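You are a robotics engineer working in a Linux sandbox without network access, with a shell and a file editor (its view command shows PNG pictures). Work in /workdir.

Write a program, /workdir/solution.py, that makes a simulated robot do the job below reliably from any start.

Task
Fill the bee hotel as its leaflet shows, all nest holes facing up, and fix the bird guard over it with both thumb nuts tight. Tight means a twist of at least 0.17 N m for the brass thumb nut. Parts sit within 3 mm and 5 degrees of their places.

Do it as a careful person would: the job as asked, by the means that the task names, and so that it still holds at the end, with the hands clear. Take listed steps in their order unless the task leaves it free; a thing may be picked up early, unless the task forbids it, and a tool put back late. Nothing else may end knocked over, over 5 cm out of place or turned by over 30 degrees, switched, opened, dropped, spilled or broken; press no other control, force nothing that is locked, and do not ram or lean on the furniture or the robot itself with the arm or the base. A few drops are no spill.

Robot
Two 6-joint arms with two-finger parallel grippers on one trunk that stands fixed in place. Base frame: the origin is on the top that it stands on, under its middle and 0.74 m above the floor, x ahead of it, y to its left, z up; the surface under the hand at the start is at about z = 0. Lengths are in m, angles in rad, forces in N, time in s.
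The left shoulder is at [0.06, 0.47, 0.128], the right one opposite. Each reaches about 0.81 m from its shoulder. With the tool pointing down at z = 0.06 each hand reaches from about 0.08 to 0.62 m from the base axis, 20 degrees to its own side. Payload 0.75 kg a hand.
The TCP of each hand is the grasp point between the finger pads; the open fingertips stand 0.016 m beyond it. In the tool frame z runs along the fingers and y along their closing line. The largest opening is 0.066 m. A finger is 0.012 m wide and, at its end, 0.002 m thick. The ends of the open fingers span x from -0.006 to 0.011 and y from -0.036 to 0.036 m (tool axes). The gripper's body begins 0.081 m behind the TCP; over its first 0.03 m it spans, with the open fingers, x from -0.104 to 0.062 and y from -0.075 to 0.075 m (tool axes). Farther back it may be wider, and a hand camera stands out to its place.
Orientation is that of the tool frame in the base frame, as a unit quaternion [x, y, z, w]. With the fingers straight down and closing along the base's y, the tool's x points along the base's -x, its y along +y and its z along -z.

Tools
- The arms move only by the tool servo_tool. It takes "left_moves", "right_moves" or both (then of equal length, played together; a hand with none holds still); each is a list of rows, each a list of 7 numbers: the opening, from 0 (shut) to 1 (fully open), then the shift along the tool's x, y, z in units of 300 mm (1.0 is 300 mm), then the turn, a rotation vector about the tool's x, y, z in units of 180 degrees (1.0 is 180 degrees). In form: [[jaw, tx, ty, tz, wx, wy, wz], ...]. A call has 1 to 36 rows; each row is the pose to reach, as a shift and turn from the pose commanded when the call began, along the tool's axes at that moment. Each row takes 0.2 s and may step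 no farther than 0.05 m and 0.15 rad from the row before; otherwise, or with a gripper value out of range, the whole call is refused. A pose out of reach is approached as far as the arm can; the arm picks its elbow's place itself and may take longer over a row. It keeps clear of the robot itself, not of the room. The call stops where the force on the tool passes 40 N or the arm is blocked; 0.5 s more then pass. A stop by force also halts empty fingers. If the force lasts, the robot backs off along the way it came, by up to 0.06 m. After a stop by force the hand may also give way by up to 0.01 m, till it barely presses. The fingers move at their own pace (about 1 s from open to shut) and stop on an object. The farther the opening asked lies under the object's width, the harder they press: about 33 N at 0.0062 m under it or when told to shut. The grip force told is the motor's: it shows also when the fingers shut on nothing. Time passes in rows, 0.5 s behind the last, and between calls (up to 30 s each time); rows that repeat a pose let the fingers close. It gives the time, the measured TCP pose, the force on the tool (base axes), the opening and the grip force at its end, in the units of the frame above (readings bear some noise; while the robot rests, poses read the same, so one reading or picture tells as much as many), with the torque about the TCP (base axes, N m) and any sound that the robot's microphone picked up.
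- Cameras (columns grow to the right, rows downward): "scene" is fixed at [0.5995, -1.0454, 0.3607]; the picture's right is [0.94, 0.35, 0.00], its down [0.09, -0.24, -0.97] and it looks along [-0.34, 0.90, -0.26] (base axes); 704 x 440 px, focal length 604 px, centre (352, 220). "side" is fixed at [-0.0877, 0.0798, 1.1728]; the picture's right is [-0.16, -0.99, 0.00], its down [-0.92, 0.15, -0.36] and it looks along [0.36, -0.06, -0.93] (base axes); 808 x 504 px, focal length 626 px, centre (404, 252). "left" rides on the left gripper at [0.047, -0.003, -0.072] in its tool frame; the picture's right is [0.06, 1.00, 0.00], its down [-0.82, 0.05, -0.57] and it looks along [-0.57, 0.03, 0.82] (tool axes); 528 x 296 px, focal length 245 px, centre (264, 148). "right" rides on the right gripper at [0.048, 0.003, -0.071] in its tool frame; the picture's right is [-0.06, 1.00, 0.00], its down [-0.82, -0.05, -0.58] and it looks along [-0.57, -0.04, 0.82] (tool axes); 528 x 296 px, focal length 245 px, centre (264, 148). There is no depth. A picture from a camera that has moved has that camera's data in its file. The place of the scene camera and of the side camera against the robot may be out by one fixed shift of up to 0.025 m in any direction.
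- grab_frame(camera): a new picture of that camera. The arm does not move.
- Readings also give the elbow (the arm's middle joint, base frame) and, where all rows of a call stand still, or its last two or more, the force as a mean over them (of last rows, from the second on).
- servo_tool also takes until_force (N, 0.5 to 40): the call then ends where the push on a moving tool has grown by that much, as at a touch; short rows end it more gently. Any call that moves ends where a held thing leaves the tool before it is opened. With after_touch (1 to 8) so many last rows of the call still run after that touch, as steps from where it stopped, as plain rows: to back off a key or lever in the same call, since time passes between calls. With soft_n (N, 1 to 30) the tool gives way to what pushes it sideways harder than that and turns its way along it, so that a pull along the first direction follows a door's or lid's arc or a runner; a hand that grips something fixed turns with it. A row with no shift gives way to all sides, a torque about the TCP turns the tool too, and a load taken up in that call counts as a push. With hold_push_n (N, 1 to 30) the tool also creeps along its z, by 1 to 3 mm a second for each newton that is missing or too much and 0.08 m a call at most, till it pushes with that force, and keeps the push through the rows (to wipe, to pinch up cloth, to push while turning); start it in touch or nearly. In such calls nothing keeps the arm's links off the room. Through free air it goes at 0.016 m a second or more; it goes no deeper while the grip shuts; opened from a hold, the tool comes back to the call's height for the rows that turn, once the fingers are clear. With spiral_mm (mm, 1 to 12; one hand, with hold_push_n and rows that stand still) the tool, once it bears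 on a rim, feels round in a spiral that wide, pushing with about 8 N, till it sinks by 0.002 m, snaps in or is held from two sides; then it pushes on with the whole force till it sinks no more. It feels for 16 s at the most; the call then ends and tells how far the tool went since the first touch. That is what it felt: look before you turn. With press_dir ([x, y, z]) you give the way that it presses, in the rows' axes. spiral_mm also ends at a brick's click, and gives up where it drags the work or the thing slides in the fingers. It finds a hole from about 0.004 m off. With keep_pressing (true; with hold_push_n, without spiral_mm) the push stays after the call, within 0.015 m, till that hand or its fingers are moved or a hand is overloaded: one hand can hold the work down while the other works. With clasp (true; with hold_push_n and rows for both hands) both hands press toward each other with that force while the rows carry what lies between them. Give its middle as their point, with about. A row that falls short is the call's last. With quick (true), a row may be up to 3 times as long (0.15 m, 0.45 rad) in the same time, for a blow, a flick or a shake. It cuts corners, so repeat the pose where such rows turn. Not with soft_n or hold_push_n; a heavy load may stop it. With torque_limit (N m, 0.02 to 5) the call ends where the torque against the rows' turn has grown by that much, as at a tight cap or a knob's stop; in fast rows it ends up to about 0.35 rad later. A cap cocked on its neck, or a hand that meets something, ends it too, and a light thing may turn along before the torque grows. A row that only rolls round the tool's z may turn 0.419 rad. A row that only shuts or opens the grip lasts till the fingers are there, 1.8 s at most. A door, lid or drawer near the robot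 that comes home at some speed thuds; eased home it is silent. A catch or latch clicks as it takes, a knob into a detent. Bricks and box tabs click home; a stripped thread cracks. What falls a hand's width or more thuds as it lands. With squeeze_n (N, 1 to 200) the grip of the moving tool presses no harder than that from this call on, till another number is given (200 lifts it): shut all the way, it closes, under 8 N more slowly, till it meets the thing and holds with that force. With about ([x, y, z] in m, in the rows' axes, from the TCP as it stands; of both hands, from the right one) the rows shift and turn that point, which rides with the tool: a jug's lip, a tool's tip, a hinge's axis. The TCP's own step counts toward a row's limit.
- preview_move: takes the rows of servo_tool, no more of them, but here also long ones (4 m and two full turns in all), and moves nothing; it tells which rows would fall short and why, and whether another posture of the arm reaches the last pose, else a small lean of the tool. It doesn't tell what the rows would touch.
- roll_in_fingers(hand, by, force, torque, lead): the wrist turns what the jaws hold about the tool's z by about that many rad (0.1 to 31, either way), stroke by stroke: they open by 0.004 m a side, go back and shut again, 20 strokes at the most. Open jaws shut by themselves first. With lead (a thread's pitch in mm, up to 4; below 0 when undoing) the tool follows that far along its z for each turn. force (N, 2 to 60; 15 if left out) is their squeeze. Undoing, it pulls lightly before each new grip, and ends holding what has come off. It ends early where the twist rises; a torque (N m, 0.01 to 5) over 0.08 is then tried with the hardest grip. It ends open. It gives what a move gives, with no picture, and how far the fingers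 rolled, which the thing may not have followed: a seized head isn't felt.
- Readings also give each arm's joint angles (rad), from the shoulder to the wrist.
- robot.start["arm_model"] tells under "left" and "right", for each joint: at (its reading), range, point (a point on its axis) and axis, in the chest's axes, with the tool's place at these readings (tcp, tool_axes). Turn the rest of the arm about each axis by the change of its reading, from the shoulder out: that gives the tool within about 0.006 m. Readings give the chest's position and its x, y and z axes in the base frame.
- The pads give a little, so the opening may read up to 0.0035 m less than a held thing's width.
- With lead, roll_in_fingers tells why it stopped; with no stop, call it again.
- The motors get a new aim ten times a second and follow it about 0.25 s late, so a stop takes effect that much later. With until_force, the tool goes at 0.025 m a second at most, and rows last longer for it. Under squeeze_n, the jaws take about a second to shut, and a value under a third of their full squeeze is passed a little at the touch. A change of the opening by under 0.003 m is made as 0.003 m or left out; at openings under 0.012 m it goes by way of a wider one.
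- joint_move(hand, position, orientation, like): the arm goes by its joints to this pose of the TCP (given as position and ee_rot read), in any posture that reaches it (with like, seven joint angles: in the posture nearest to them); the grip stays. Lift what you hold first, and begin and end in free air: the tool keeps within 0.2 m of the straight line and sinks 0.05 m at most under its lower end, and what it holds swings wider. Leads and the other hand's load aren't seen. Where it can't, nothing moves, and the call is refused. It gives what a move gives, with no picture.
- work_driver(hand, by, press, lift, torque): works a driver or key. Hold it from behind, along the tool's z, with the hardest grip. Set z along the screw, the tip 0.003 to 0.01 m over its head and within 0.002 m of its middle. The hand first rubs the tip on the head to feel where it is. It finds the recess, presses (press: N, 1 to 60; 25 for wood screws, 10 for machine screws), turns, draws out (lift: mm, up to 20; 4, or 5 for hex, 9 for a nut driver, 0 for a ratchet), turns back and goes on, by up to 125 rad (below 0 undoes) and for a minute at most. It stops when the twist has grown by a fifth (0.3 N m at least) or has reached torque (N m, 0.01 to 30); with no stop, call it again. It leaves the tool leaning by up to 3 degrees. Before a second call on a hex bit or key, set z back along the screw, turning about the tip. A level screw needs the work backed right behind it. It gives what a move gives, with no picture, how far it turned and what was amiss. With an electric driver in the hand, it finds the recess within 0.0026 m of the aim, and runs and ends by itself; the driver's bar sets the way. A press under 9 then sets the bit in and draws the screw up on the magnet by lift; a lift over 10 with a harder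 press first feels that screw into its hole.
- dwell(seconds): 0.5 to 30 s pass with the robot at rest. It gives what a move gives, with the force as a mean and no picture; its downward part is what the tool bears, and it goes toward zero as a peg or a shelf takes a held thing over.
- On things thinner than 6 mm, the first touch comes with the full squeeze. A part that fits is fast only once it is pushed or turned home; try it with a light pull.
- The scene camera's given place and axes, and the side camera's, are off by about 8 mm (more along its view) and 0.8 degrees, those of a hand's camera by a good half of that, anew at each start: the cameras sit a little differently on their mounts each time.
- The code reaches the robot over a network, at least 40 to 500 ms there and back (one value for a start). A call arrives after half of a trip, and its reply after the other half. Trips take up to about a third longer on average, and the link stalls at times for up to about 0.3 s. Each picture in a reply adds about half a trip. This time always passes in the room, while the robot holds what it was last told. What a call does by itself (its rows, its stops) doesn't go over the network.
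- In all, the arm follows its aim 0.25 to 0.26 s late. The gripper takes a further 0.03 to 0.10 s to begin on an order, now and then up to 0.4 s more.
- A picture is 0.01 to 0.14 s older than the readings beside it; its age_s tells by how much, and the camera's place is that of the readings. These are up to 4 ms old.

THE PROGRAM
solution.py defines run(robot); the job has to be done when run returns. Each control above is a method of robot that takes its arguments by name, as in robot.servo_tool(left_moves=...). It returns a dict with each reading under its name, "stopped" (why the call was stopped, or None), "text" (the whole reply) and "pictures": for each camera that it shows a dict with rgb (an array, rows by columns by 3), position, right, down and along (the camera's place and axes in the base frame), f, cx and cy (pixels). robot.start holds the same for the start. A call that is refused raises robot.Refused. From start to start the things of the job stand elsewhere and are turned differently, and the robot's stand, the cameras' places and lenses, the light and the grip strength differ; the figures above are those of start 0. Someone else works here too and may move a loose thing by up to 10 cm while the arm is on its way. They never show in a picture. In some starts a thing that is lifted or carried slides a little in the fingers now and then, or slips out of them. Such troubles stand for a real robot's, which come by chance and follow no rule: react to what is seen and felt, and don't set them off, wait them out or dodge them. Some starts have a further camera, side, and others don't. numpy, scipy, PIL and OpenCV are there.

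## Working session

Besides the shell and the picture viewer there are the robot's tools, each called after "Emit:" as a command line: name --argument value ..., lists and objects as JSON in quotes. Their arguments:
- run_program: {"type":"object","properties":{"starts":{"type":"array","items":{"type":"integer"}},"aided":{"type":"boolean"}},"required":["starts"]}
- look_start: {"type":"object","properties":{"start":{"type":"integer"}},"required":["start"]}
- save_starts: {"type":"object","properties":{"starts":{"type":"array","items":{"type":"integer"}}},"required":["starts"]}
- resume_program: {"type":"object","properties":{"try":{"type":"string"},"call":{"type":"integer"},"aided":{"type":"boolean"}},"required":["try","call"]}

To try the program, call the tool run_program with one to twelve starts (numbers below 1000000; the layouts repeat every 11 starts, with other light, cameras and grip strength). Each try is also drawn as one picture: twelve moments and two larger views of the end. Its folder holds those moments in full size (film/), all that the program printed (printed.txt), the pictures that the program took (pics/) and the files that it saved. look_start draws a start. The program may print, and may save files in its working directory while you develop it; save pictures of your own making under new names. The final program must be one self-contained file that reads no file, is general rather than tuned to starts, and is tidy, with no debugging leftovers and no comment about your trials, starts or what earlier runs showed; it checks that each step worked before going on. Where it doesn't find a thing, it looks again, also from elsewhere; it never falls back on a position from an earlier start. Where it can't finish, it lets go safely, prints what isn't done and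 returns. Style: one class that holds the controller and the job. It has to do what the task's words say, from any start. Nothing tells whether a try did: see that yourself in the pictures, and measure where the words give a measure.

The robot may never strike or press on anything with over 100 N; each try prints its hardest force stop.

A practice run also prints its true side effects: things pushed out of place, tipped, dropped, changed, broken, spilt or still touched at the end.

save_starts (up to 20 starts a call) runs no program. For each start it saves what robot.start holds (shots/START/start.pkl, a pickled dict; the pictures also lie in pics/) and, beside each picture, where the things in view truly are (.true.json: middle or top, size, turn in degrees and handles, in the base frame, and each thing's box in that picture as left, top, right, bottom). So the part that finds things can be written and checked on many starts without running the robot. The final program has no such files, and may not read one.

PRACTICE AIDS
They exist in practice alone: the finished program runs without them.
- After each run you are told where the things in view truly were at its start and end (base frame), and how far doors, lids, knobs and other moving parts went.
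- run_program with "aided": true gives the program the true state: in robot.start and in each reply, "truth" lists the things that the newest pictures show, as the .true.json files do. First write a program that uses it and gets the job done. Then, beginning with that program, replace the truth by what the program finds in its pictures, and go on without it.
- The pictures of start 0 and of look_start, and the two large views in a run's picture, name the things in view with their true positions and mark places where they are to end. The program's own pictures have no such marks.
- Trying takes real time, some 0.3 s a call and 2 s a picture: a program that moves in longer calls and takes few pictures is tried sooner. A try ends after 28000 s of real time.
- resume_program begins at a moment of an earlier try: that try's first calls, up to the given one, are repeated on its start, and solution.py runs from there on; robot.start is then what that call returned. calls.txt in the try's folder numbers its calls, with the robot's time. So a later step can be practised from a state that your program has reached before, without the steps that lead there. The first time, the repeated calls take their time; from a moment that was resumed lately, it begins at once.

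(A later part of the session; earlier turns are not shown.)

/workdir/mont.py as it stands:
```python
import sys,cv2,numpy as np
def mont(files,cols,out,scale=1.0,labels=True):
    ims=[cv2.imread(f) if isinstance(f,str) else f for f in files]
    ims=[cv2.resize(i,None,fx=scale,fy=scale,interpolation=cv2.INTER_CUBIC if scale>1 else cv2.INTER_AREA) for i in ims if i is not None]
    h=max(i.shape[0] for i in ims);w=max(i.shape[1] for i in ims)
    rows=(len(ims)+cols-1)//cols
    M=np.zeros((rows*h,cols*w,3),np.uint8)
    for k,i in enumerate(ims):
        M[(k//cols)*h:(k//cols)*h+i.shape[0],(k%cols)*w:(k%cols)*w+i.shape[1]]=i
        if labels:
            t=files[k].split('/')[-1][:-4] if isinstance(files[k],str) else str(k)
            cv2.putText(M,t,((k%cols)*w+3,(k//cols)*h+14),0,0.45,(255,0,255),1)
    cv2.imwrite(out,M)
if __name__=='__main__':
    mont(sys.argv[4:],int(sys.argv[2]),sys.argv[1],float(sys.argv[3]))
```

View /workdir/v/a.png

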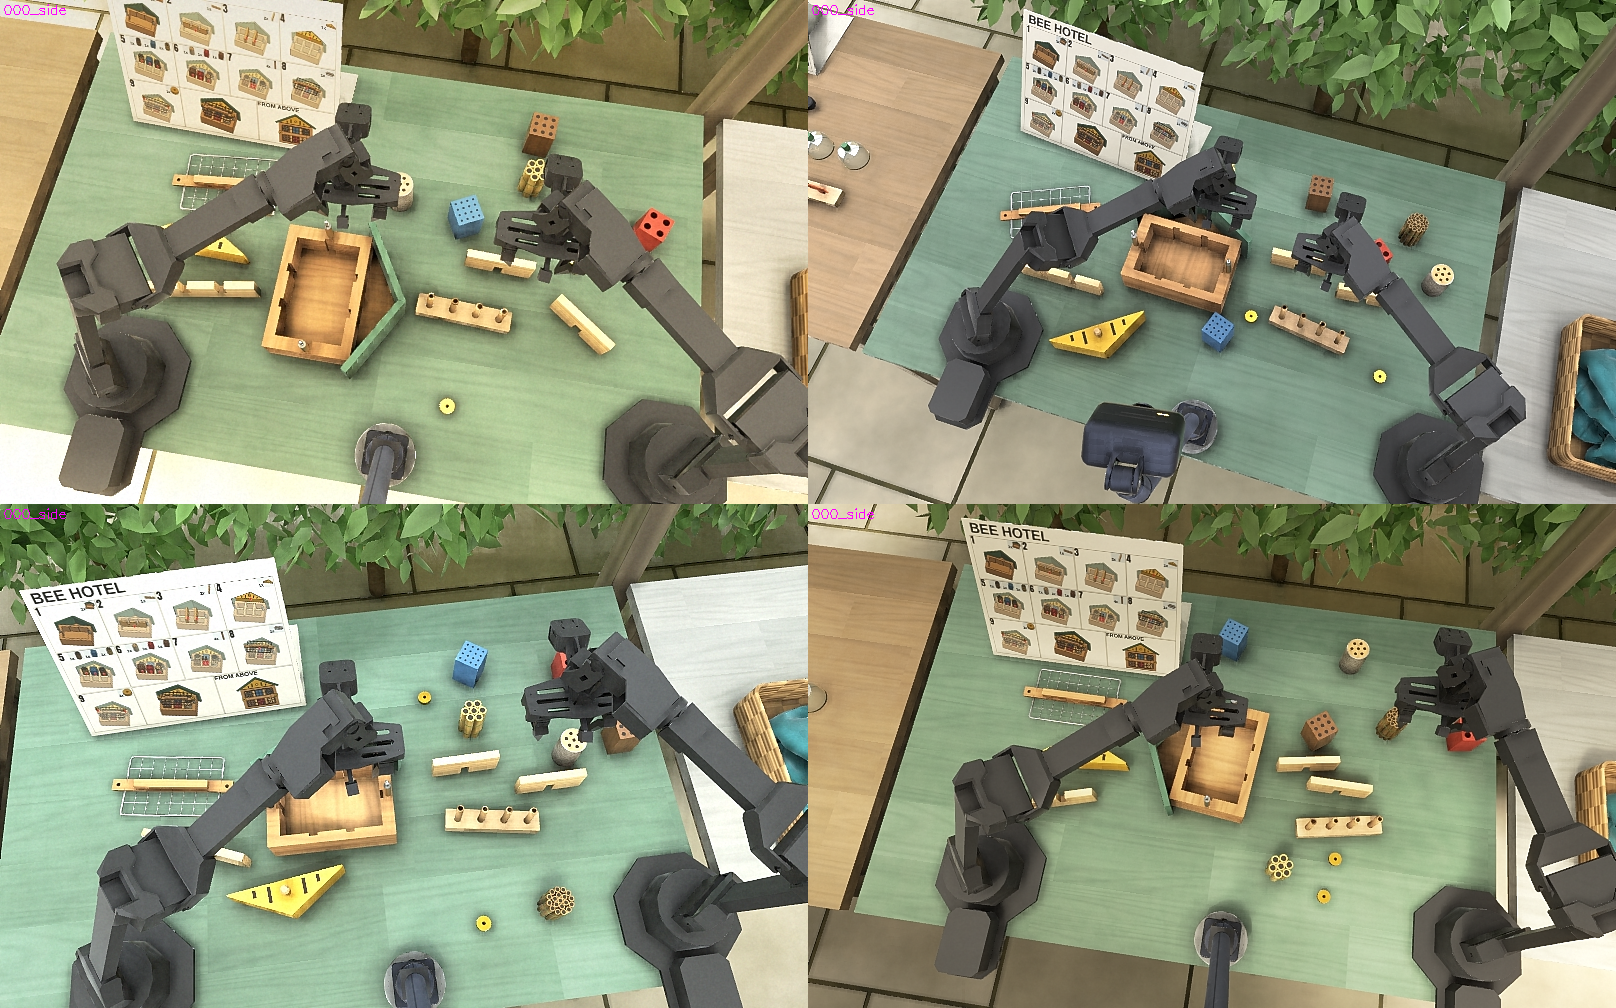

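View /workdir/v/b.png

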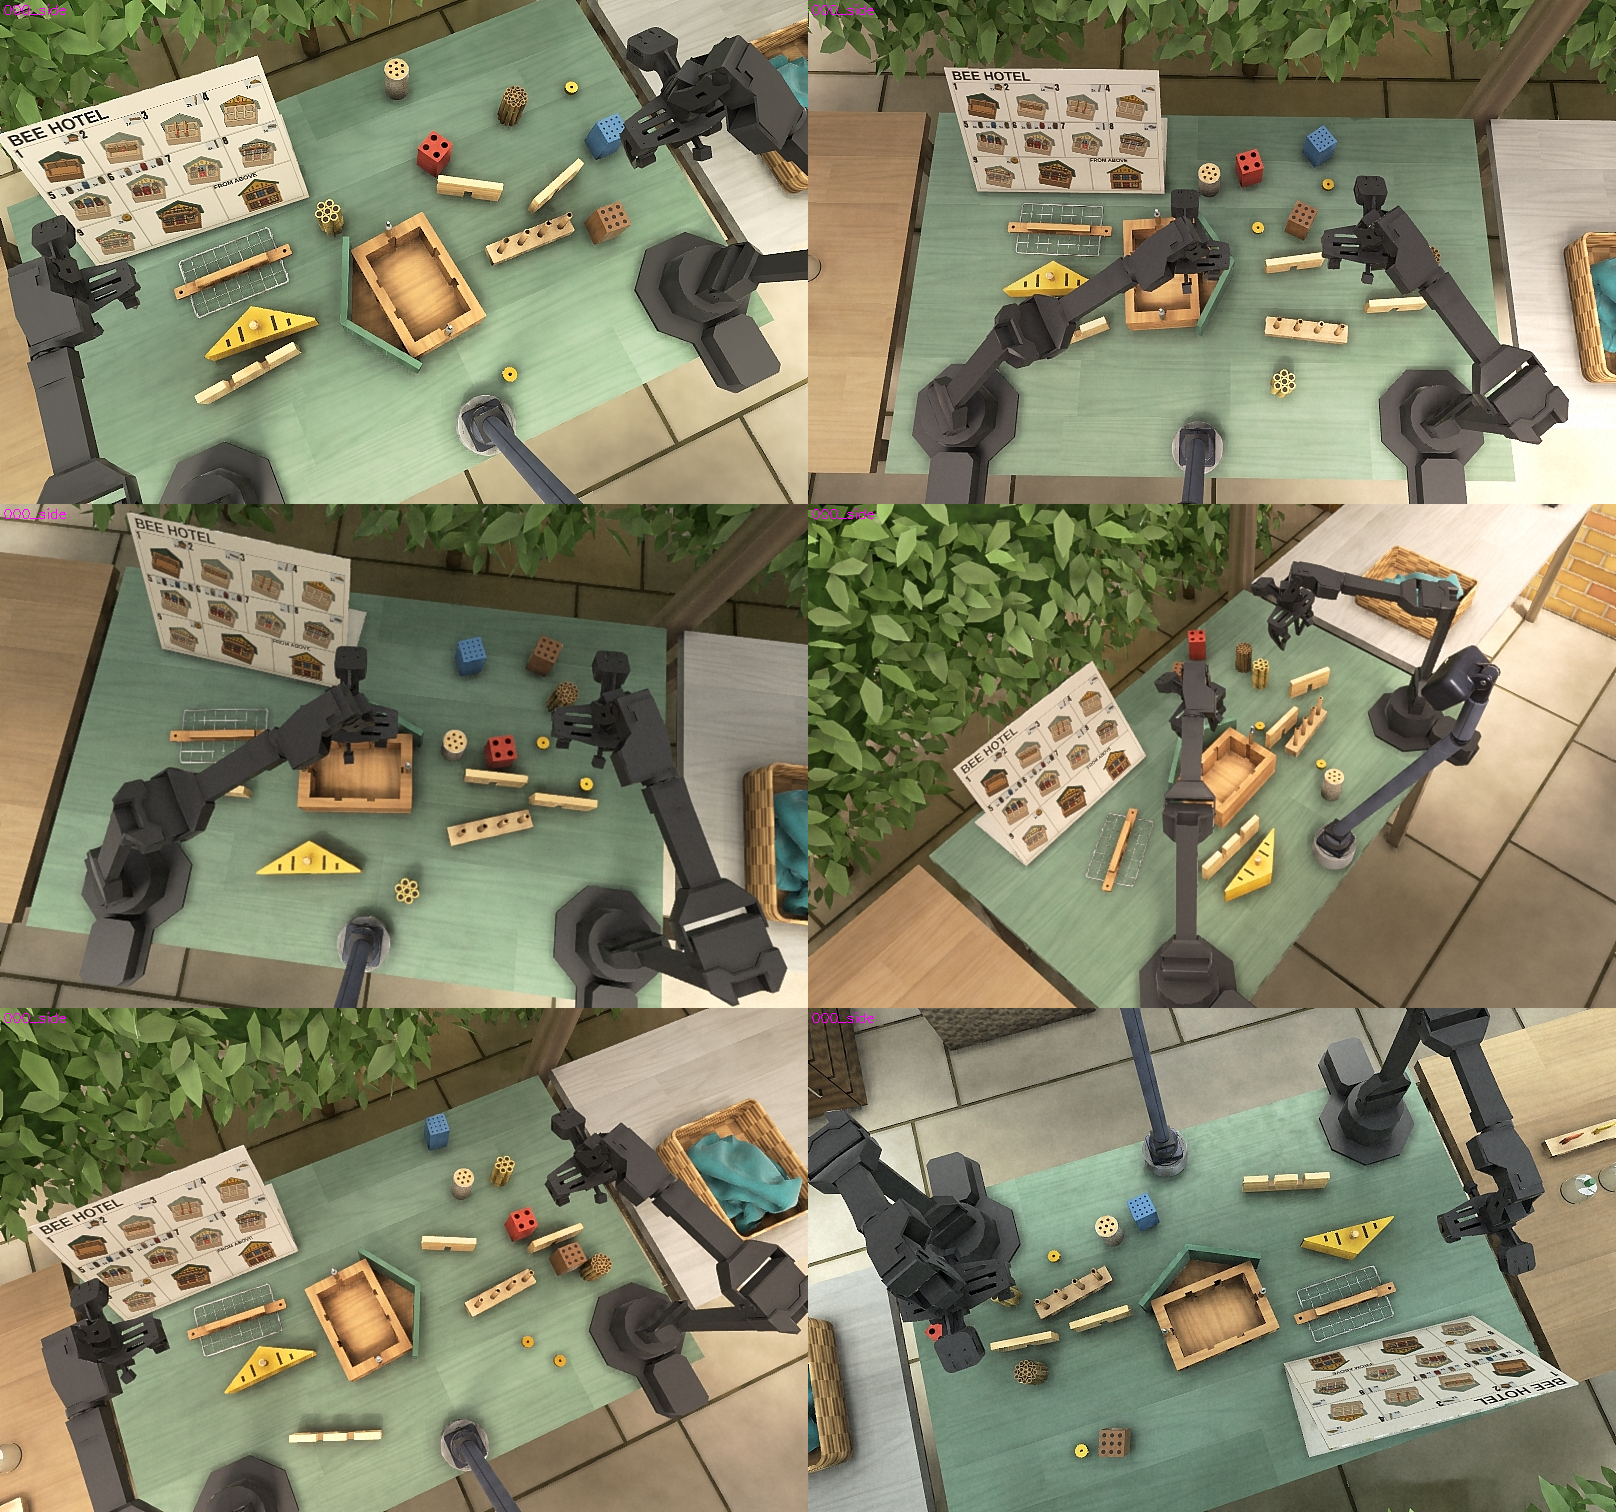

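```bash
cd /workdir; python3 - <<'E'
import cv2,numpy as np
from mont import mont
# rough "from above" / final picture centres
c={0:(303,160),1:(296,130),2:(1150-808,165),3:(260,692-504),4:(1138-808,657-504),5:(260,195),6:(1125-808,178),7:(305,665-504),8:(1123-808,765-504),9:(250,1253-1008),10:(1328-808,1362-1008)}
ims=[]
for s,(x,y) in c.items():
    im=cv2.imread(f'shots/{s}/pics/000_side.png')
    ims.append(cv2.resize(im[y-28:y+28,x-32:x+32],None,fx=6,fy=6,interpolation=cv2.INTER_CUBIC))
mont(ims,4,'v/a.png')
E
```

```text
(no output)
```

View /workdir/v/a.png

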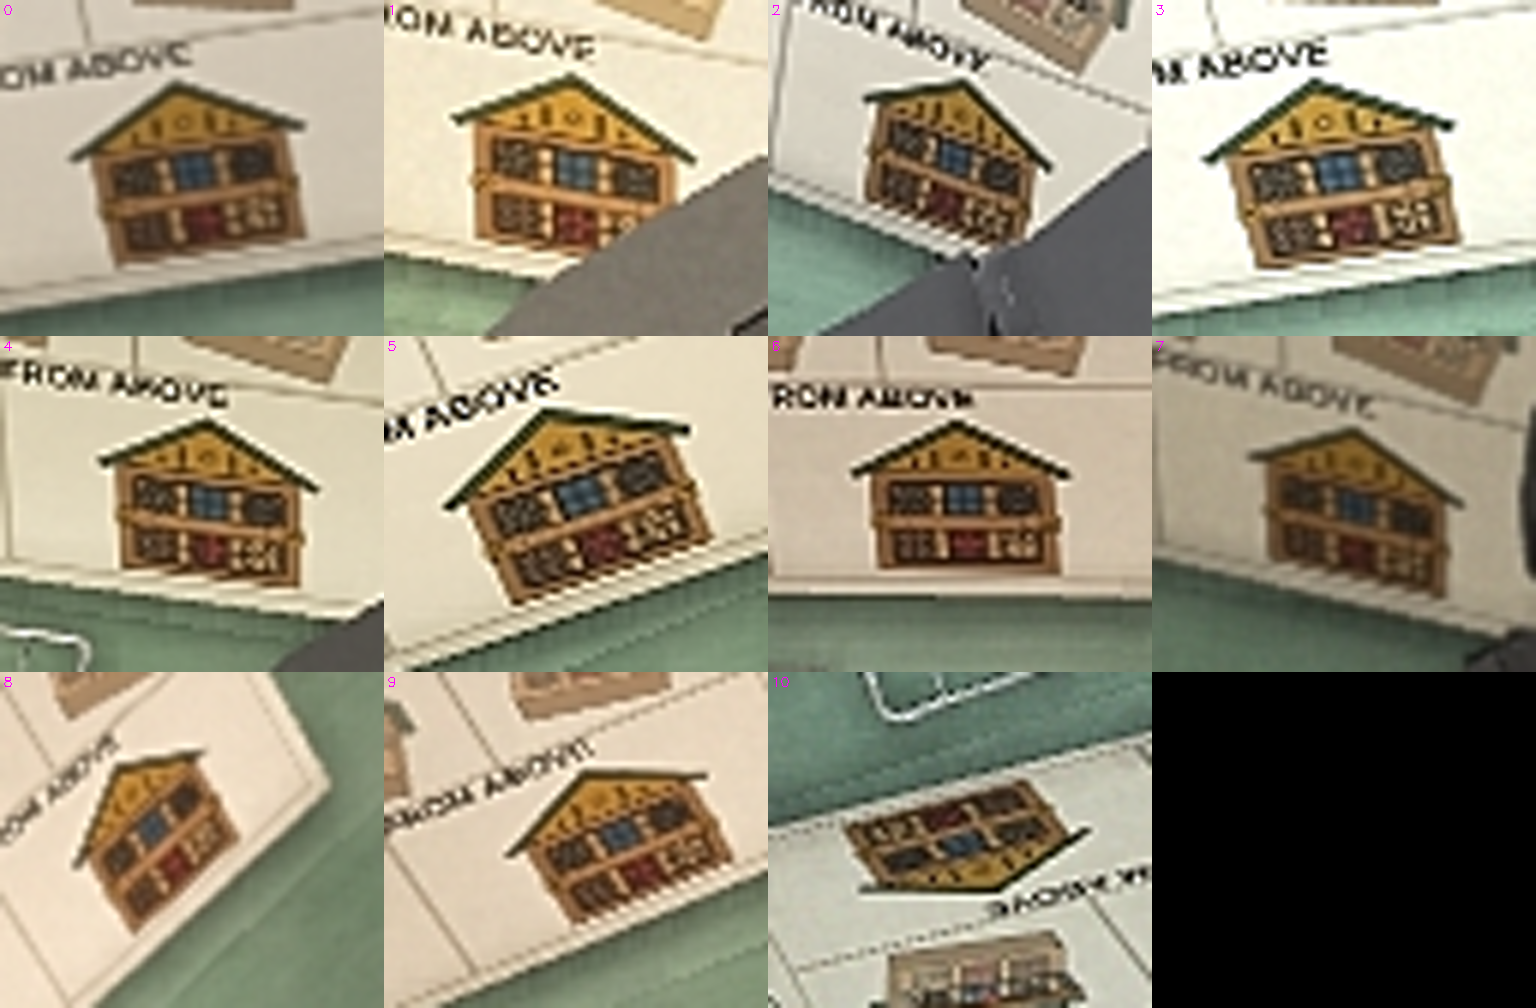

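```bash
cd /workdir; cat > ex.py <<'E'
import numpy as np, pickle, time, os, cv2
from scipy.spatial.transform import Rotation as Ro
def down(yaw,pitch=0.0):
    # tool pointing down, camera side heading 'yaw' ; pitch>0 tilts the fingers toward heading
    R=np.array([[-1,0,0],[0,1,0],[0,0,-1.]])
    return Ro.from_euler('z',yaw).as_matrix()@Ro.from_euler('y',-pitch).as_matrix()@R
def lookat(p,t,roll=0):
    pass
class Ex:
    def __init__(s,robot):
        s.r=robot; s.log=[]; s.last=robot.start; s.cmd={}
    def jm(s,h,p,R):
        r=s.r.joint_move(hand=h,position=[float(x) for x in p],orientation=[float(x) for x in Ro.from_matrix(R).as_quat()])
        s.cmd[h]=(np.array(p,float),R); s.last=r
        e=np.array(r[h+'_position'])-p
        a=(Ro.from_quat(r[h+'_ee_rot'])*Ro.from_matrix(R).inv()).as_rotvec(degrees=True)
        print('jm',h,np.round(p,3),'t',r['t'],'err mm',(e*1000).round(1),a.round(2),r['stopped'],r[h+'_wrist_force'],r[h+'_joint angles'])
        return r
    def snap(s,cam,name):
        r=s.r.grab_frame(camera=cam)
        s.log.append((name,cam,r,dict(s.cmd)))
        return r
    def save(s):
        pickle.dump(s.log,open('log.pkl','wb'))
E
cat > solution.py <<'E'
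import sys,os,time
import numpy as np
def run(robot):
    print(os.getcwd(),os.listdir('.'),sys.path[:3],__file__ if '__file__' in globals() else None, os.path.exists('/workdir/ex.py'))
    print([a for a in dir(robot) if not a.startswith('__')])
    sys.path.insert(0,'/workdir')
    from ex import Ex,down
    E=Ex(robot)
    t0=time.time()
    r=robot.servo_tool(left_moves=[[1,0,0,-0.05,0,0,0]])
    print(r['text'],list(r.keys()),list(r['pictures']),time.time()-t0)
    t0=time.time()
    r=E.snap('left','a'); print(r['text'],list(r.keys()),list(r['pictures']),time.time()-t0)
    print(r.get('truth'))
    try:
        r=robot.preview_move(left_moves=[[1,-1.5,0,0,0,0,0]]); print(r['text'],list(r.keys()))
    except robot.Refused as e: print(e)
    E.jm('right',[0.35,-0.45,0.25],down(0))
    for y in (0.15,0.28,0.42):
      for x,z in ((0.50,0.14),(0.55,0.22)):
        try:
            E.jm('left',[x,y,z],down(0,1.2))
            E.snap('left','leaf')
        except robot.Refused as e: print(e)
    E.snap('side','s');E.snap('scene','s')
    E.save()
E
```

```text
(no output)
```

Emit:
run_program --starts '[0]' --aided true

```text
start 0: the program ran to its end; ended at 23 s after 18 calls; force stops 0; side effects: none; picture: runs/002_start0/film.png
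truly, at the start (base frame, m): bee hotel case middle [0.344, -0.012, 0.069], turned -88.0 degrees; long divider middle [0.172, 0.292, 0.03], turned -90.0 degrees; short divider middle [0.244, -0.251, 0.03], turned -69.0 degrees; short divider middle [0.259, -0.422, 0.03], turned -76.0 degrees; drilled oak block middle [0.459, -0.31, 0.04], turned -75.0 degrees; tube holder middle [0.387, -0.575, 0.038], turned 67.0 degrees; drilled birch log middle [0.518, 0.027, 0.04], turned 8.0 degrees; bamboo bundle middle [0.348, -0.486, 0.04], turned -88.0 degrees; drilled blue block middle [0.532, -0.137, 0.04], turned -26.0 degrees; reed bundle middle [0.337, -0.322, 0.04], turned -1.0 degrees; card nest tube middle [0.177, -0.111, 0.047], turned -103.0 degrees; card nest tube middle [0.168, -0.152, 0.047], turned -103.0 degrees; card nest tube middle [0.158, -0.192, 0.047], turned -103.0 degrees; card nest tube middle [0.148, -0.233, 0.047], turned -103.0 degrees; lacewing loft middle [0.317, 0.301, 0.042], turned -89.0 degrees; bird guard middle [0.46, 0.265, 0.01], turned -84.0 degrees
truly, at the end (base frame, m): bee hotel case middle [0.344, -0.012, 0.069], turned -88.0 degrees; long divider middle [0.172, 0.292, 0.03], turned -90.0 degrees; short divider middle [0.244, -0.251, 0.03], turned -69.0 degrees; short divider middle [0.259, -0.422, 0.03], turned -76.0 degrees; drilled oak block middle [0.459, -0.31, 0.04], turned -75.0 degrees; tube holder middle [0.387, -0.575, 0.038], turned 67.0 degrees; drilled birch log middle [0.518, 0.027, 0.04], turned 8.0 degrees; bamboo bundle middle [0.348, -0.486, 0.04], turned -88.0 degrees; drilled blue block middle [0.532, -0.137, 0.04], turned -26.0 degrees; reed bundle middle [0.337, -0.322, 0.04], turned -1.0 degrees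; card nest tube middle [0.177, -0.111, 0.047], turned -103.0 degrees; card nest tube middle [0.168, -0.152, 0.047], turned -103.0 degrees; card nest tube middle [0.158, -0.192, 0.047], turned -103.0 degrees; card nest tube middle [0.148, -0.233, 0.047], turned -103.0 degrees; lacewing loft middle [0.317, 0.301, 0.042], turned -89.0 degrees; bird guard middle [0.46, 0.265, 0.01], turned -84.0 degrees
ize': [0.047, 0.047, 0.08], 'yaw': -88.0, 'tilt': 0, 'foot_top_z': [0.0, 0.08]}, {'name': 'drilled blue block', 'centre': [0.532, -0.137, 0.04], 'size': [0.048, 0.048, 0.08], 'yaw': -26.0, 'tilt': 0, 'foot_top_z': [0.0, 0.08]}, {'name': 'reed bundle', 'centre': [0.337, -0.322, 0.04], 'size': [0.047, 0.047, 0.08], 'yaw': -1.0, 'tilt': 0, 'foot_top_z': [0.0, 0.08]}, {'name': 'card nest tube', 'centre': [0.177, -0.111, 0.047], 'size': [0.012, 0.012, 0.084], 'yaw': -103.0, 'tilt': 0, 'foot_top_z': [0.005, 0.089]}, {'name': 'card nest tube', 'centre': [0.168, -0.152, 0.047], 'size': [0.012, 0.012, 0.084], 'yaw': -103.0, 'tilt': 0, 'foot_top_z': [0.005, 0.089]}, {'name': 'card nest tube', 'centre': [0.158, -0.192, 0.047], 'size': [0.012, 0.012, 0.084], 'yaw': -103.0, 'tilt': 0, 'foot_top_z': [0.005, 0.089]}, {'name': 'card nest tube', 'centre': [0.148, -0.233, 0.047], 'size': [0.012, 0.012, 0.084], 'yaw': -103.0, 'tilt': 0, 'foot_top_z': [0.005, 0.089]}, {'name': 'lacewing loft', 'centre': [0.317, 0.301, 0.042], 'size': [0.201, 0.061, 0.083], 'yaw': -89.0, 'tilt': 0, 'foot_top_z': [0.0, 0.083]}, {'name': 'bird guard', 'centre': [0.46, 0.265, 0.01], 'size': [0.228, 0.12, 0.02], 'yaw': -84.0, 'tilt': 0, 'foot_top_z': [0.0, 0.02]}]
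left hand would fall short: row 1 (row 1: the arm is stretched; short by 0.448 m and 0.0 rad; no clear posture reaches the last pose from here) ['stopped', 'text', 'left hand would fall short', 'truth', 'pictures']
jm right [ 0.35 -0.45  0.25] t 4.5 err mm [ 2.8  2.  -7.6] [-0.11  1.6   0.23] None [12.4, 1.8, 6.4] [0.075, -0.199, 0.0, 1.742, 0.0, 1.627, 0.072]
jm left [0.5  0.15 0.14] t 7.5 err mm [  0.   -0.6 -21.3] [1.62 1.5  0.27] None [8.0, -12.9, -5.2] [0.902, 0.412, 0.0, 1.815, -1.618, 0.824, 2.079]
jm left [0.55 0.15 0.22] t 9.6 err mm [ -0.5  -0.4 -29.6] [2.51 2.26 0.19] None [-1.1, 0.3, -6.8] [0.813, 0.387, 0.0, 1.571, -1.37, 0.766, 1.663]
jm left [0.5  0.28 0.14] t 12.3 err mm [  0.7  -1.  -14.4] [1.21 1.44 0.27] None [8.3, -8.6, -5.6] [0.646, 0.166, 0.0, 2.187, -1.974, 0.661, 2.334]
jm left [0.55 0.28 0.22] t 14.6 err mm [ -0.6   0.  -24.5] [1.84 2.42 0.15] None [-0.7, -1.5, -7.9] [0.562, 0.129, 0.0, 1.936, -1.595, 0.524, 1.817]
jm left [0.5  0.42 0.14] t 18.5 err mm [ -0.3  -1.4 -13.6] [ 0.    2.01 -0.41] None [11.7, -2.1, -3.8] [0.194, 0.002, 0.0, 2.405, 0.398, -0.456, -0.288]
jm left [0.55 0.42 0.22] t 21.1 err mm [ -0.8  -0.2 -22.1] [0.83 2.74 0.01] None [0.1, -2.4, -5.6] [0.166, -0.028, 0.0, 2.124, 1.009, -0.187, -0.946]
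```

```bash
cd /workdir; ls runs/002_start0 runs/002_start0/*/; cut -c1-420 runs/002_start0/printed.txt | head -50; cat runs/002_start0/calls.txt | cut -c1-150| head -8; python3 mont.py v/a.png 2 1.5 $(ls runs/002_start0/pics/*left.png | tail -6)
```

```text
runs/002_start0:
calls.txt
film
film.png
log.pkl
pics
printed.txt
solution.py

runs/002_start0/film/:
00_0s.png
01_0s.png
02_7s.png
03_7s.png
04_13s.png
05_13s.png
06_19s.png
07_19s.png
08_23s.png
09_23s.png
10_23s.png
11_23s.png

runs/002_start0/pics/:
000_left.json
000_left.png
000_right.json
000_right.png
000_scene.json
000_scene.png
000_side.json
000_side.png
002_left.json
002_left.png
007_left.json
007_left.png
009_left.json
009_left.png
011_left.json
011_left.png
014_left.json
014_left.png
017_left.json
017_left.png
019_left.json
019_left.png
020_side.json
020_side.png
021_scene.json
021_scene.png
['Refused', '_answer', '_n', 'start']
t: 1.2
left_position: [0.2892, 0.0098, 0.2502]
left_ee_rot: [0.002, 1.0, -0.004, 0.0]
left_wrist_force: [-3.7, 8.6, -2.9]
left_ft_torque: [-0.24, -0.23, 0.03]
left_finger_gap: 0.0659
left_grasp_force: 0.1
left_joint angles: [1.108, 0.785, 0.0, 0.253, 0.003, 2.098, 1.107]
left_elbow: [0.174, 0.2421, 0.2981]
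left hand out of reach, approached as far as the arm can: row 1 (row 1: the arm is stretched; short by 0.007 m and 0.0 rad)
right_position: [0.3122, -0.2789, 0.3383]
right_ee_rot: [-0.001, 1.0, -0.003, -0.003]
right_wrist_force: [-0.3, -0.1, 1.8]
right_ft_torque: [-0.23, 0.18, 0.0]
right_finger_gap: 0.0659
right_grasp_force: 0.1
right_joint angles: [0.649, -0.073, 0.0, 1.281, 0.0, 1.941, 0.646]
right_elbow: [0.09, -0.4469, 0.432]
left joints allow a turn about the tool's z of: [4.014, -1.92]
chest position: [0.0001, 0.0, 0.128]
chest axes: [[1.0, 0.0, 0.0], [0.0, 1.0, 0.0], [0.0, 0.0, 1.0]] ['stopped', 'text', 't', 'left_position', 'left_ee_rot', 'left_wrist_force', 'left_ft_torque', 'left_finger_gap', 'left_grasp_force', 'left_joint angles', 'left_elbow', 'left hand out of reach, approached as far as the arm can', 'right_position', 'right_ee_rot', 'right_wrist_force', 'right_ft_torque', 'right_finger_gap', 'right_grasp_force', 'right_joint
taken ['stopped', 'text', 'taken', 'truth', 'pictures'] ['left'] 0.8380560874938965
[{'name': 'bee hotel case', 'centre': [0.344, -0.012, 0.069], 'size': [0.268, 0.228, 0.137], 'yaw': -88.0, 'tilt': 0, 'foot_top_z': [0.0, 0.137]}, {'name': 'long divider', 'centre': [0.172, 0.292, 0.03], 'size': [0.187, 0.014, 0.06], 'yaw': -90.0, 'tilt': 0, 'foot_top_z': [0.0, 0.06]}, {'name': 'short divider', 'centre': [0.244, -0.251, 0.03], 'size': [0.123, 0.014, 0.06], 'yaw': -69.0, 'tilt': 0, 'foot_top_z': [0.0,
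left hand would fall short: row 1 (row 1: the arm is stretched; short by 0.448 m and 0.0 rad; no clear posture reaches the last pose from here) ['stopped', 'text', 'left hand would fall short', 'truth', 'pictures']
jm right [ 0.35 -0.45  0.25] t 4.5 err mm [ 2.8  2.  -7.6] [-0.11  1.6   0.23] None [12.4, 1.8, 6.4] [0.075, -0.199, 0.0, 1.742, 0.0, 1.627, 0.072]
jm left [0.5  0.15 0.14] t 7.5 err mm [  0.   -0.6 -21.3] [1.62 1.5  0.27] None [8.0, -12.9, -5.2] [0.902, 0.412, 0.0, 1.815, -1.618, 0.824, 2.079]
jm left [0.55 0.15 0.22] t 9.6 err mm [ -0.5  -0.4 -29.6] [2.51 2.26 0.19] None [-1.1, 0.3, -6.8] [0.813, 0.387, 0.0, 1.571, -1.37, 0.766, 1.663]
jm left [0.5  0.28 0.14] t 12.3 err mm [  0.7  -1.  -14.4] [1.21 1.44 0.27] None [8.3, -8.6, -5.6] [0.646, 0.166, 0.0, 2.187, -1.974, 0.661, 2.334]
jm left [0.55 0.28 0.22] t 14.6 err mm [ -0.6   0.  -24.5] [1.84 2.42 0.15] None [-0.7, -1.5, -7.9] [0.562, 0.129, 0.0, 1.936, -1.595, 0.524, 1.817]
jm left [0.5  0.42 0.14] t 18.5 err mm [ -0.3  -1.4 -13.6] [ 0.    2.01 -0.41] None [11.7, -2.1, -3.8] [0.194, 0.002, 0.0, 2.405, 0.398, -0.456, -0.288]
jm left [0.55 0.42 0.22] t 21.1 err mm [ -0.8  -0.2 -22.1] [0.83 2.74 0.01] None [0.1, -2.4, -5.6] [0.166, -0.028, 0.0, 2.124, 1.009, -0.187, -0.946]
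1 1.2 s servo_tool
2 1.8 s grab_frame
3 2.6 s preview_move
4 4.5 s joint_move
5 7.5 s joint_move
6 7.9 s grab_frame
7 9.6 s joint_move
8 10.2 s grab_frame
```

View /workdir/v/a.png

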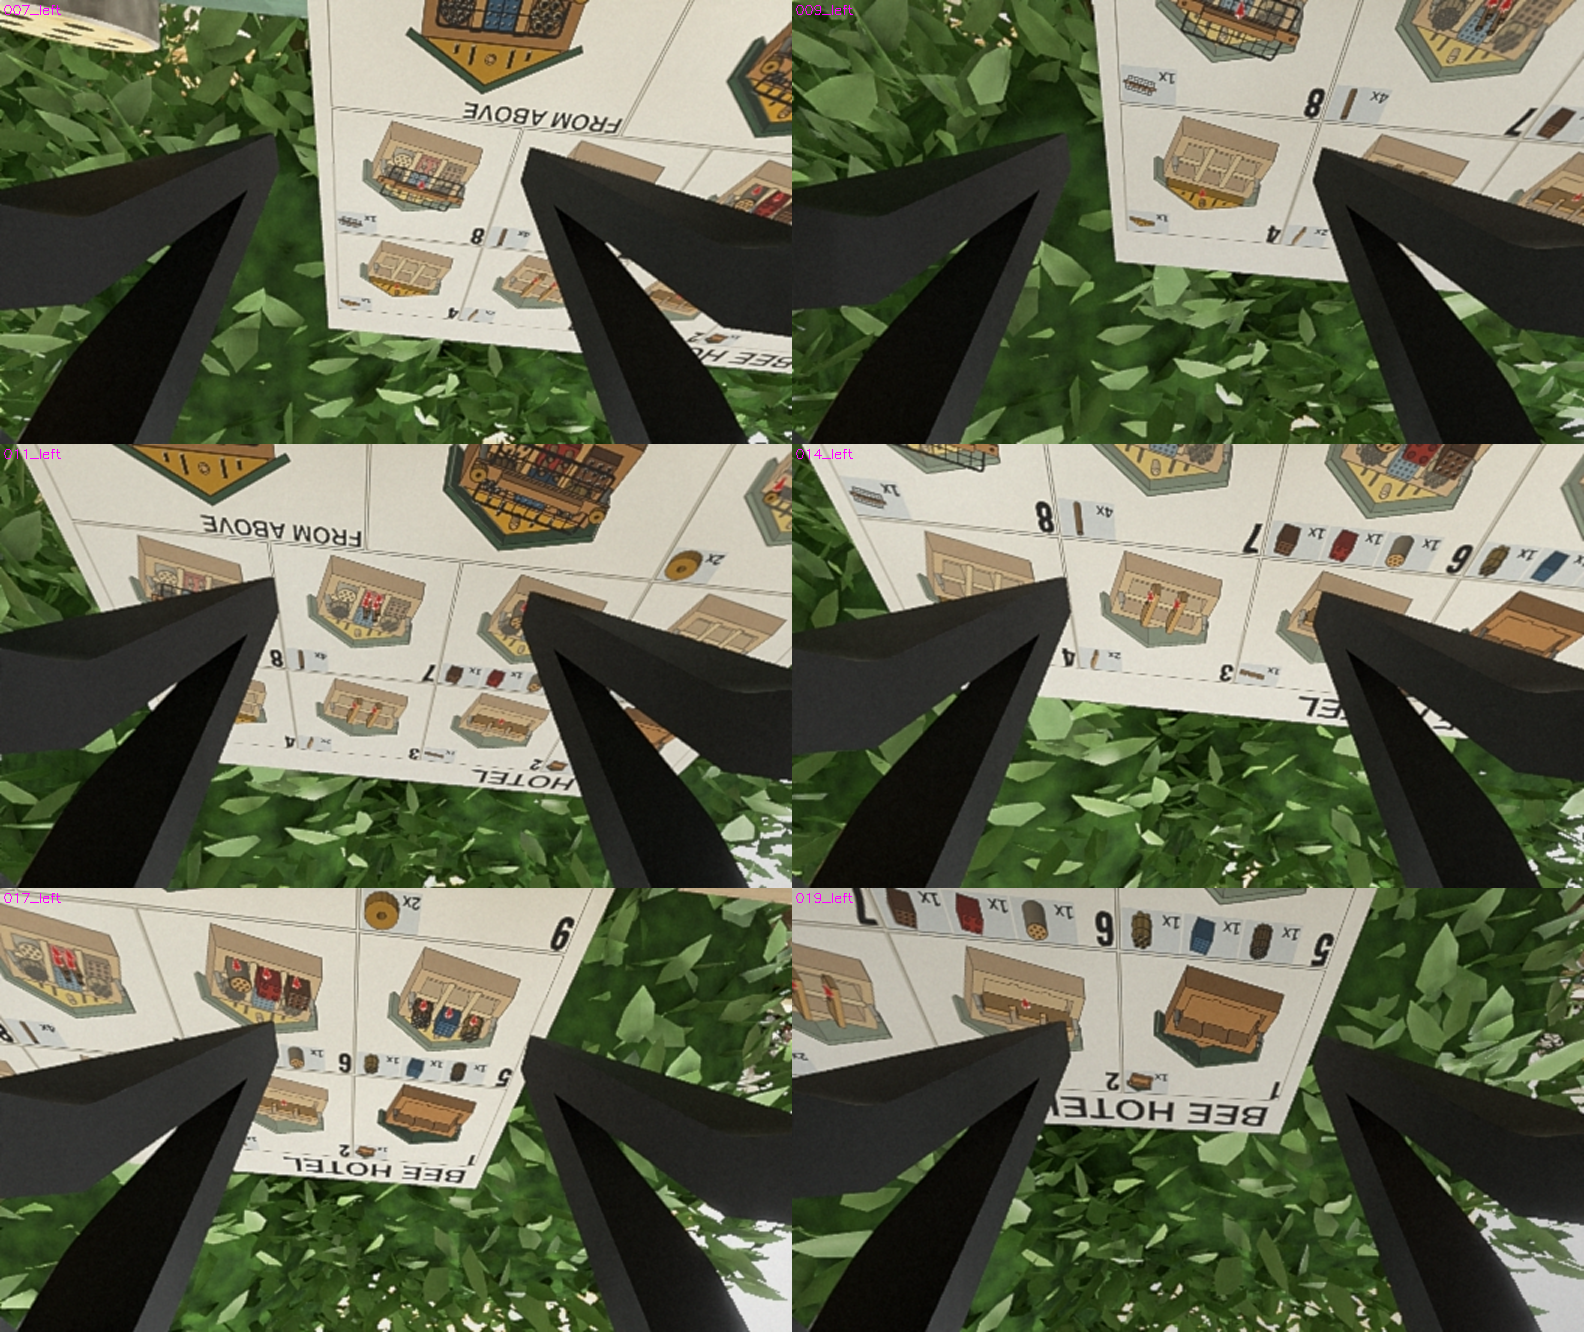

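```bash
cd /workdir; python3 - <<'E'
import cv2
from mont import mont
P='runs/002_start0/pics/'
def cr(f,x0,y0,x1,y1,s): return cv2.resize(cv2.imread(P+f)[y0:y1,x0:x1][::-1,::-1],None,fx=s,fy=s,interpolation=cv2.INTER_CUBIC)
mont([cr('007_left.png',260,0,400,70,5),cr('017_left.png',245,40,385,135,5)],2,'v/a.png')
E
cat > solution.py <<'E'
import sys
import numpy as np
sys.path.insert(0,'/workdir')
from ex import Ex,down
def run(robot):
    E=Ex(robot)
    E.jm('right',[0.35,-0.45,0.25],down(0))
    def view(h,tgt,yaw,pitch,d,name):
        R=down(yaw,pitch)
        cam=np.array([0.047,0,-0.072]); al=np.array([-0.42,0,0.907])
        p=np.array(tgt)-R@(cam+al*d)
        try:
            E.jm(h,p+[0,0,0.012],R); E.snap(h,name)
        except robot.Refused as e: print(name,p,str(e)[:100])
    view('left',[0.62,0.13,0.03],-0.3,0.2,0.17,'leaf')
    view('left',[0.62,0.16,0.03],0,0.2,0.17,'leaf')
    E.jm('left',[0.3,0.3,0.25],down(0))
    c=np.array([0.25,0.12,0.05])
    for yaw in (-1.57,-0.8,0,0.8,1.57,-2.4,-3.1):
        for pitch,d in ((-0.3,0.30),(0.15,0.32)):
            view('left',c,yaw,pitch,d,'case')
    E.jm('left',[0.3,0.3,0.25],down(0))
    for n,t in (('long',[0.23,0.37,0.03]),('loft',[0.33,0.41,0.03]),('guard',[0.45,0.38,0.01])):
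        for yaw,pitch in ((0,-0.3),(0,0.2),(0.8,0),(-1.57,-0.2)):
            view('left',t,yaw,pitch,0.25,n)
    E.jm('left',[0.3,0.45,0.25],down(0))
    for n,t in (('short',[0.36,-0.15,0.03]),('rack',[0.26,-0.10,0.04]),('red',[0.46,-0.42,0.05]),('reed',[0.47,-0.29,0.05]),('bamboo',[0.53,-0.19,0.05]),('blue',[0.43,-0.08,0.05]),('oak',[0.63,-0.2,0.05]),('birch',[0.47,0.05,0.05])):
        for yaw,pitch in ((0,0.0),(0.8,0.3)) if n not in('oak','birch') else ((0.5,0.5),(1.0,0.6)):
            view('right',t,yaw,pitch,0.2,n)
    E.jm('right',[0.3,-0.45,0.25],down(0))
    E.snap('side','s');E.snap('scene','s')
    E.save()
E
```

```text
(no output)
```

View /workdir/v/a.png

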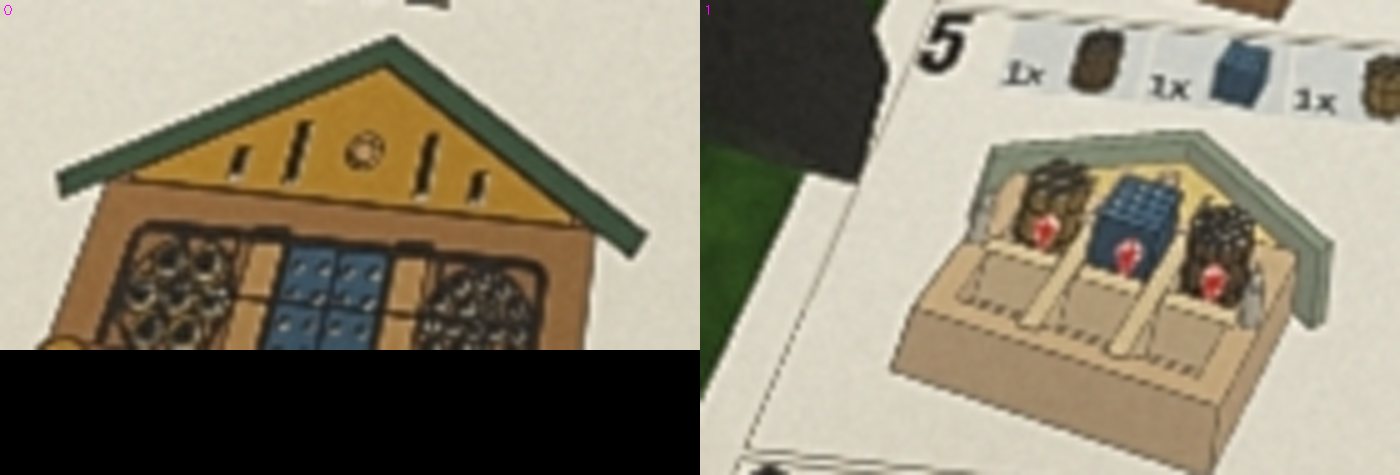

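Emit:
run_program --starts '[1]'

```text
start 1: the program ran to its end; ended at 88 s after 94 calls; force stops 0; side effects: none; picture: runs/003_start1/film.png
truly, at the start (base frame, m): bee hotel case middle [0.249, 0.12, 0.069], turned 180.0 degrees; long divider middle [0.228, 0.367, 0.03], turned -81.0 degrees; short divider middle [0.36, -0.15, 0.03], turned -92.0 degrees; short divider middle [0.271, -0.306, 0.03], turned -127.0 degrees; drilled oak block middle [0.628, -0.198, 0.04], turned -6.0 degrees; tube holder middle [0.463, -0.416, 0.038], turned 155.0 degrees; drilled birch log middle [0.466, 0.05, 0.04], turned -83.0 degrees; bamboo bundle middle [0.534, -0.194, 0.04], turned -74.0 degrees; drilled blue block middle [0.435, -0.077, 0.04], turned 27.0 degrees; reed bundle middle [0.467, -0.295, 0.04], turned 62.0 degrees; card nest tube middle [0.265, -0.035, 0.047], turned -93.0 degrees; card nest tube middle [0.263, -0.077, 0.047], turned -93.0 degrees; card nest tube middle [0.261, -0.119, 0.047], turned -93.0 degrees; card nest tube middle [0.258, -0.161, 0.047], turned -93.0 degrees; lacewing loft middle [0.327, 0.407, 0.042], turned -92.0 degrees; bird guard middle [0.447, 0.38, 0.01], turned -85.0 degrees
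truly, at the end (base frame, m): bee hotel case middle [0.249, 0.12, 0.069], turned 180.0 degrees; long divider middle [0.228, 0.367, 0.03], turned -81.0 degrees; short divider middle [0.36, -0.15, 0.03], turned -92.0 degrees; short divider middle [0.271, -0.306, 0.03], turned -127.0 degrees; drilled oak block middle [0.628, -0.198, 0.04], turned -6.0 degrees; tube holder middle [0.463, -0.416, 0.038], turned 155.0 degrees; drilled birch log middle [0.466, 0.05, 0.04], turned -83.0 degrees; bamboo bundle middle [0.534, -0.194, 0.04], turned -74.0 degrees; drilled blue block middle [0.435, -0.077, 0.04], turned 27.0 degrees; reed bundle middle [0.467, -0.295, 0.04], turned 62.0 degrees; card nest tube middle [0.265, -0.035, 0.047], turned -93.0 degrees; card nest tube middle [0.263, -0.077, 0.047], turned -93.0 degrees; card nest tube middle [0.261, -0.119, 0.047], turned -93.0 degrees; card nest tube middle [0.258, -0.161, 0.047], turned -93.0 degrees; lacewing loft middle [0.327, 0.407, 0.042], turned -92.0 degrees; bird guard middle [0.447, 0.38, 0.01], turned -85.0 degrees
 0.878]
jm right [ 0.313 -0.199  0.136] t 60.7 err mm [ -0.4   0.6 -11. ] [-1.66  1.26 -0.15] None [8.4, 10.6, 1.1] [0.829, -0.059, 0.0, 2.019, -0.014, 0.92, 0.037]
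jm right [ 0.223 -0.1    0.161] t 62.5 err mm [ 0.2 -3.6 -5.3] [-0.69  0.34  0.11] None [-5.3, -12.7, -3.8] [1.152, 0.169, 0.0, 1.595, 0.0, 1.391, 1.15]
jm right [ 0.213 -0.149  0.146] t 63.9 err mm [ -0.    0.3 -10.2] [-1.75  0.77 -0.73] None [4.7, 11.7, 1.4] [1.192, -0.11, 0.0, 2.037, -0.138, 0.976, 0.466]
jm right [ 0.423 -0.42   0.171] t 66.0 err mm [-2.9  0.6 -4.7] [-0.34  0.69  0.23] None [-12.6, -2.1, -5.3] [0.141, 0.042, 0.0, 1.728, -0.003, 1.386, 0.138]
jm right [ 0.413 -0.469  0.156] t 67.7 err mm [ -0.1   0.3 -10.9] [0.16 1.89 0.16] None [14.0, -1.2, 2.5] [-0.127, -0.077, 0.0, 1.969, 0.264, 1.115, -1.03]
jm right [ 0.433 -0.29   0.171] t 69.7 err mm [-1.9 -1.9 -5.1] [-0.23  0.92  0.11] None [-12.4, -6.0, -4.6] [0.447, 0.201, 0.0, 1.518, 0.003, 1.44, 0.443]
jm right [ 0.423 -0.339  0.156] t 71.4 err mm [  0.7   0.5 -12. ] [-0.74  2.04 -0.12] None [13.6, 3.9, 1.2] [0.272, -0.01, 0.0, 1.894, 0.169, 1.044, -0.592]
jm right [ 0.493 -0.19   0.171] t 73.5 err mm [-1.2 -1.3 -6.9] [-0.46  0.8   0.23] None [-18.5, -13.7, -7.2] [0.572, 0.597, 0.0, 0.902, 0.0, 1.658, 0.569]
jm right [ 0.483 -0.239  0.156] t 75.1 err mm [  0.5   0.6 -19.4] [-1.19  2.22 -0.14] None [15.6, 8.3, 1.5] [0.463, 0.291, 0.0, 1.511, 0.108, 1.101, -0.372]
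jm right [ 0.393 -0.08   0.171] t 76.9 err mm [-0.1 -1.7 -7.6] [-0.69  0.46  0.34] None [-14.2, -16.9, -6.9] [0.862, 0.583, 0.0, 0.929, -0.002, 1.644, 0.857]
jm right [ 0.383 -0.129  0.156] t 78.6 err mm [ -0.1   0.6 -18.3] [-1.66  1.51 -0.01] None [10.2, 13.1, 2.2] [0.817, 0.239, 0.0, 1.585, -0.007, 1.059, 0.019]
jm right [ 0.555 -0.241  0.14 ] t 80.0 err mm [-5.5 -1.4 -8.3] [-0.67  1.35  0.21] None [-13.8, -6.6, -2.4] [0.421, 0.354, 0.0, 1.484, 0.054, 0.831, -0.112]
jm right [ 0.58  -0.278  0.131] t 81.6 err mm [-3.4 -0.  -8. ] [-0.46  1.05 -0.22] None [-15.9, -3.4, -1.7] [0.213, 0.438, 0.0, 1.417, 0.517, 0.923, -1.023]
jm right [0.395 0.009 0.14 ] t 83.7 err mm [-0.9 -3.2 -8.8] [-1.04  0.91  0.19] None [-7.6, -13.9, -3.0] [1.04, 0.541, 0.0, 1.183, -0.284, 1.023, 0.635]
jm right [ 0.42  -0.028  0.131] t 85.4 err mm [ -1.3  -0.3 -25.8] [-2.4   1.73 -0.01] None [10.4, 14.4, -0.8] [0.862, 0.443, 0.0, 1.459, 0.113, 0.7, -0.202]
jm right [ 0.3  -0.45  0.25] t 87.3 err mm [ 3.9  1.8 -5. ] [0.23 0.8  0.46] None [10.6, 0.0, 4.9] [0.086, -0.367, 0.0, 1.887, 0.003, 1.637, 0.077]
```

```bash
cd /workdir; grep -v '^jm' runs/003_start1/printed.txt | cut -c1-150; python3 - <<'E'
import pickle,cv2
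from mont import mont
L=pickle.load(open('runs/003_start1/log.pkl','rb'))
print([(i,l[0]) for i,l in enumerate(L)])
im=lambda i:L[i][2]['pictures'][L[i][1]]['rgb'][:,:,::-1].copy()
mont([im(i) for i in range(0,15)],3,'v/a.png')
E
```

```text
case [0.24990521 0.00096807 0.25272851] it found no way there; nothing moved
[(0, 'leaf'), (1, 'leaf'), (2, 'case'), (3, 'case'), (4, 'case'), (5, 'case'), (6, 'case'), (7, 'case'), (8, 'case'), (9, 'case'), (10, 'case'), (11, 'case'), (12, 'case'), (13, 'case'), (14, 'case'), (15, 'long'), (16, 'long'), (17, 'long'), (18, 'long'), (19, 'loft'), (20, 'loft'), (21, 'loft'), (22, 'loft'), (23, 'guard'), (24, 'guard'), (25, 'guard'), (26, 'guard'), (27, 'short'), (28, 'short'), (29, 'rack'), (30, 'rack'), (31, 'red'), (32, 'red'), (33, 'reed'), (34, 'reed'), (35, 'bamboo'), (36, 'bamboo'), (37, 'blue'), (38, 'blue'), (39, 'oak'), (40, 'oak'), (41, 'birch'), (42, 'birch'), (43, 's'), (44, 's')]
```

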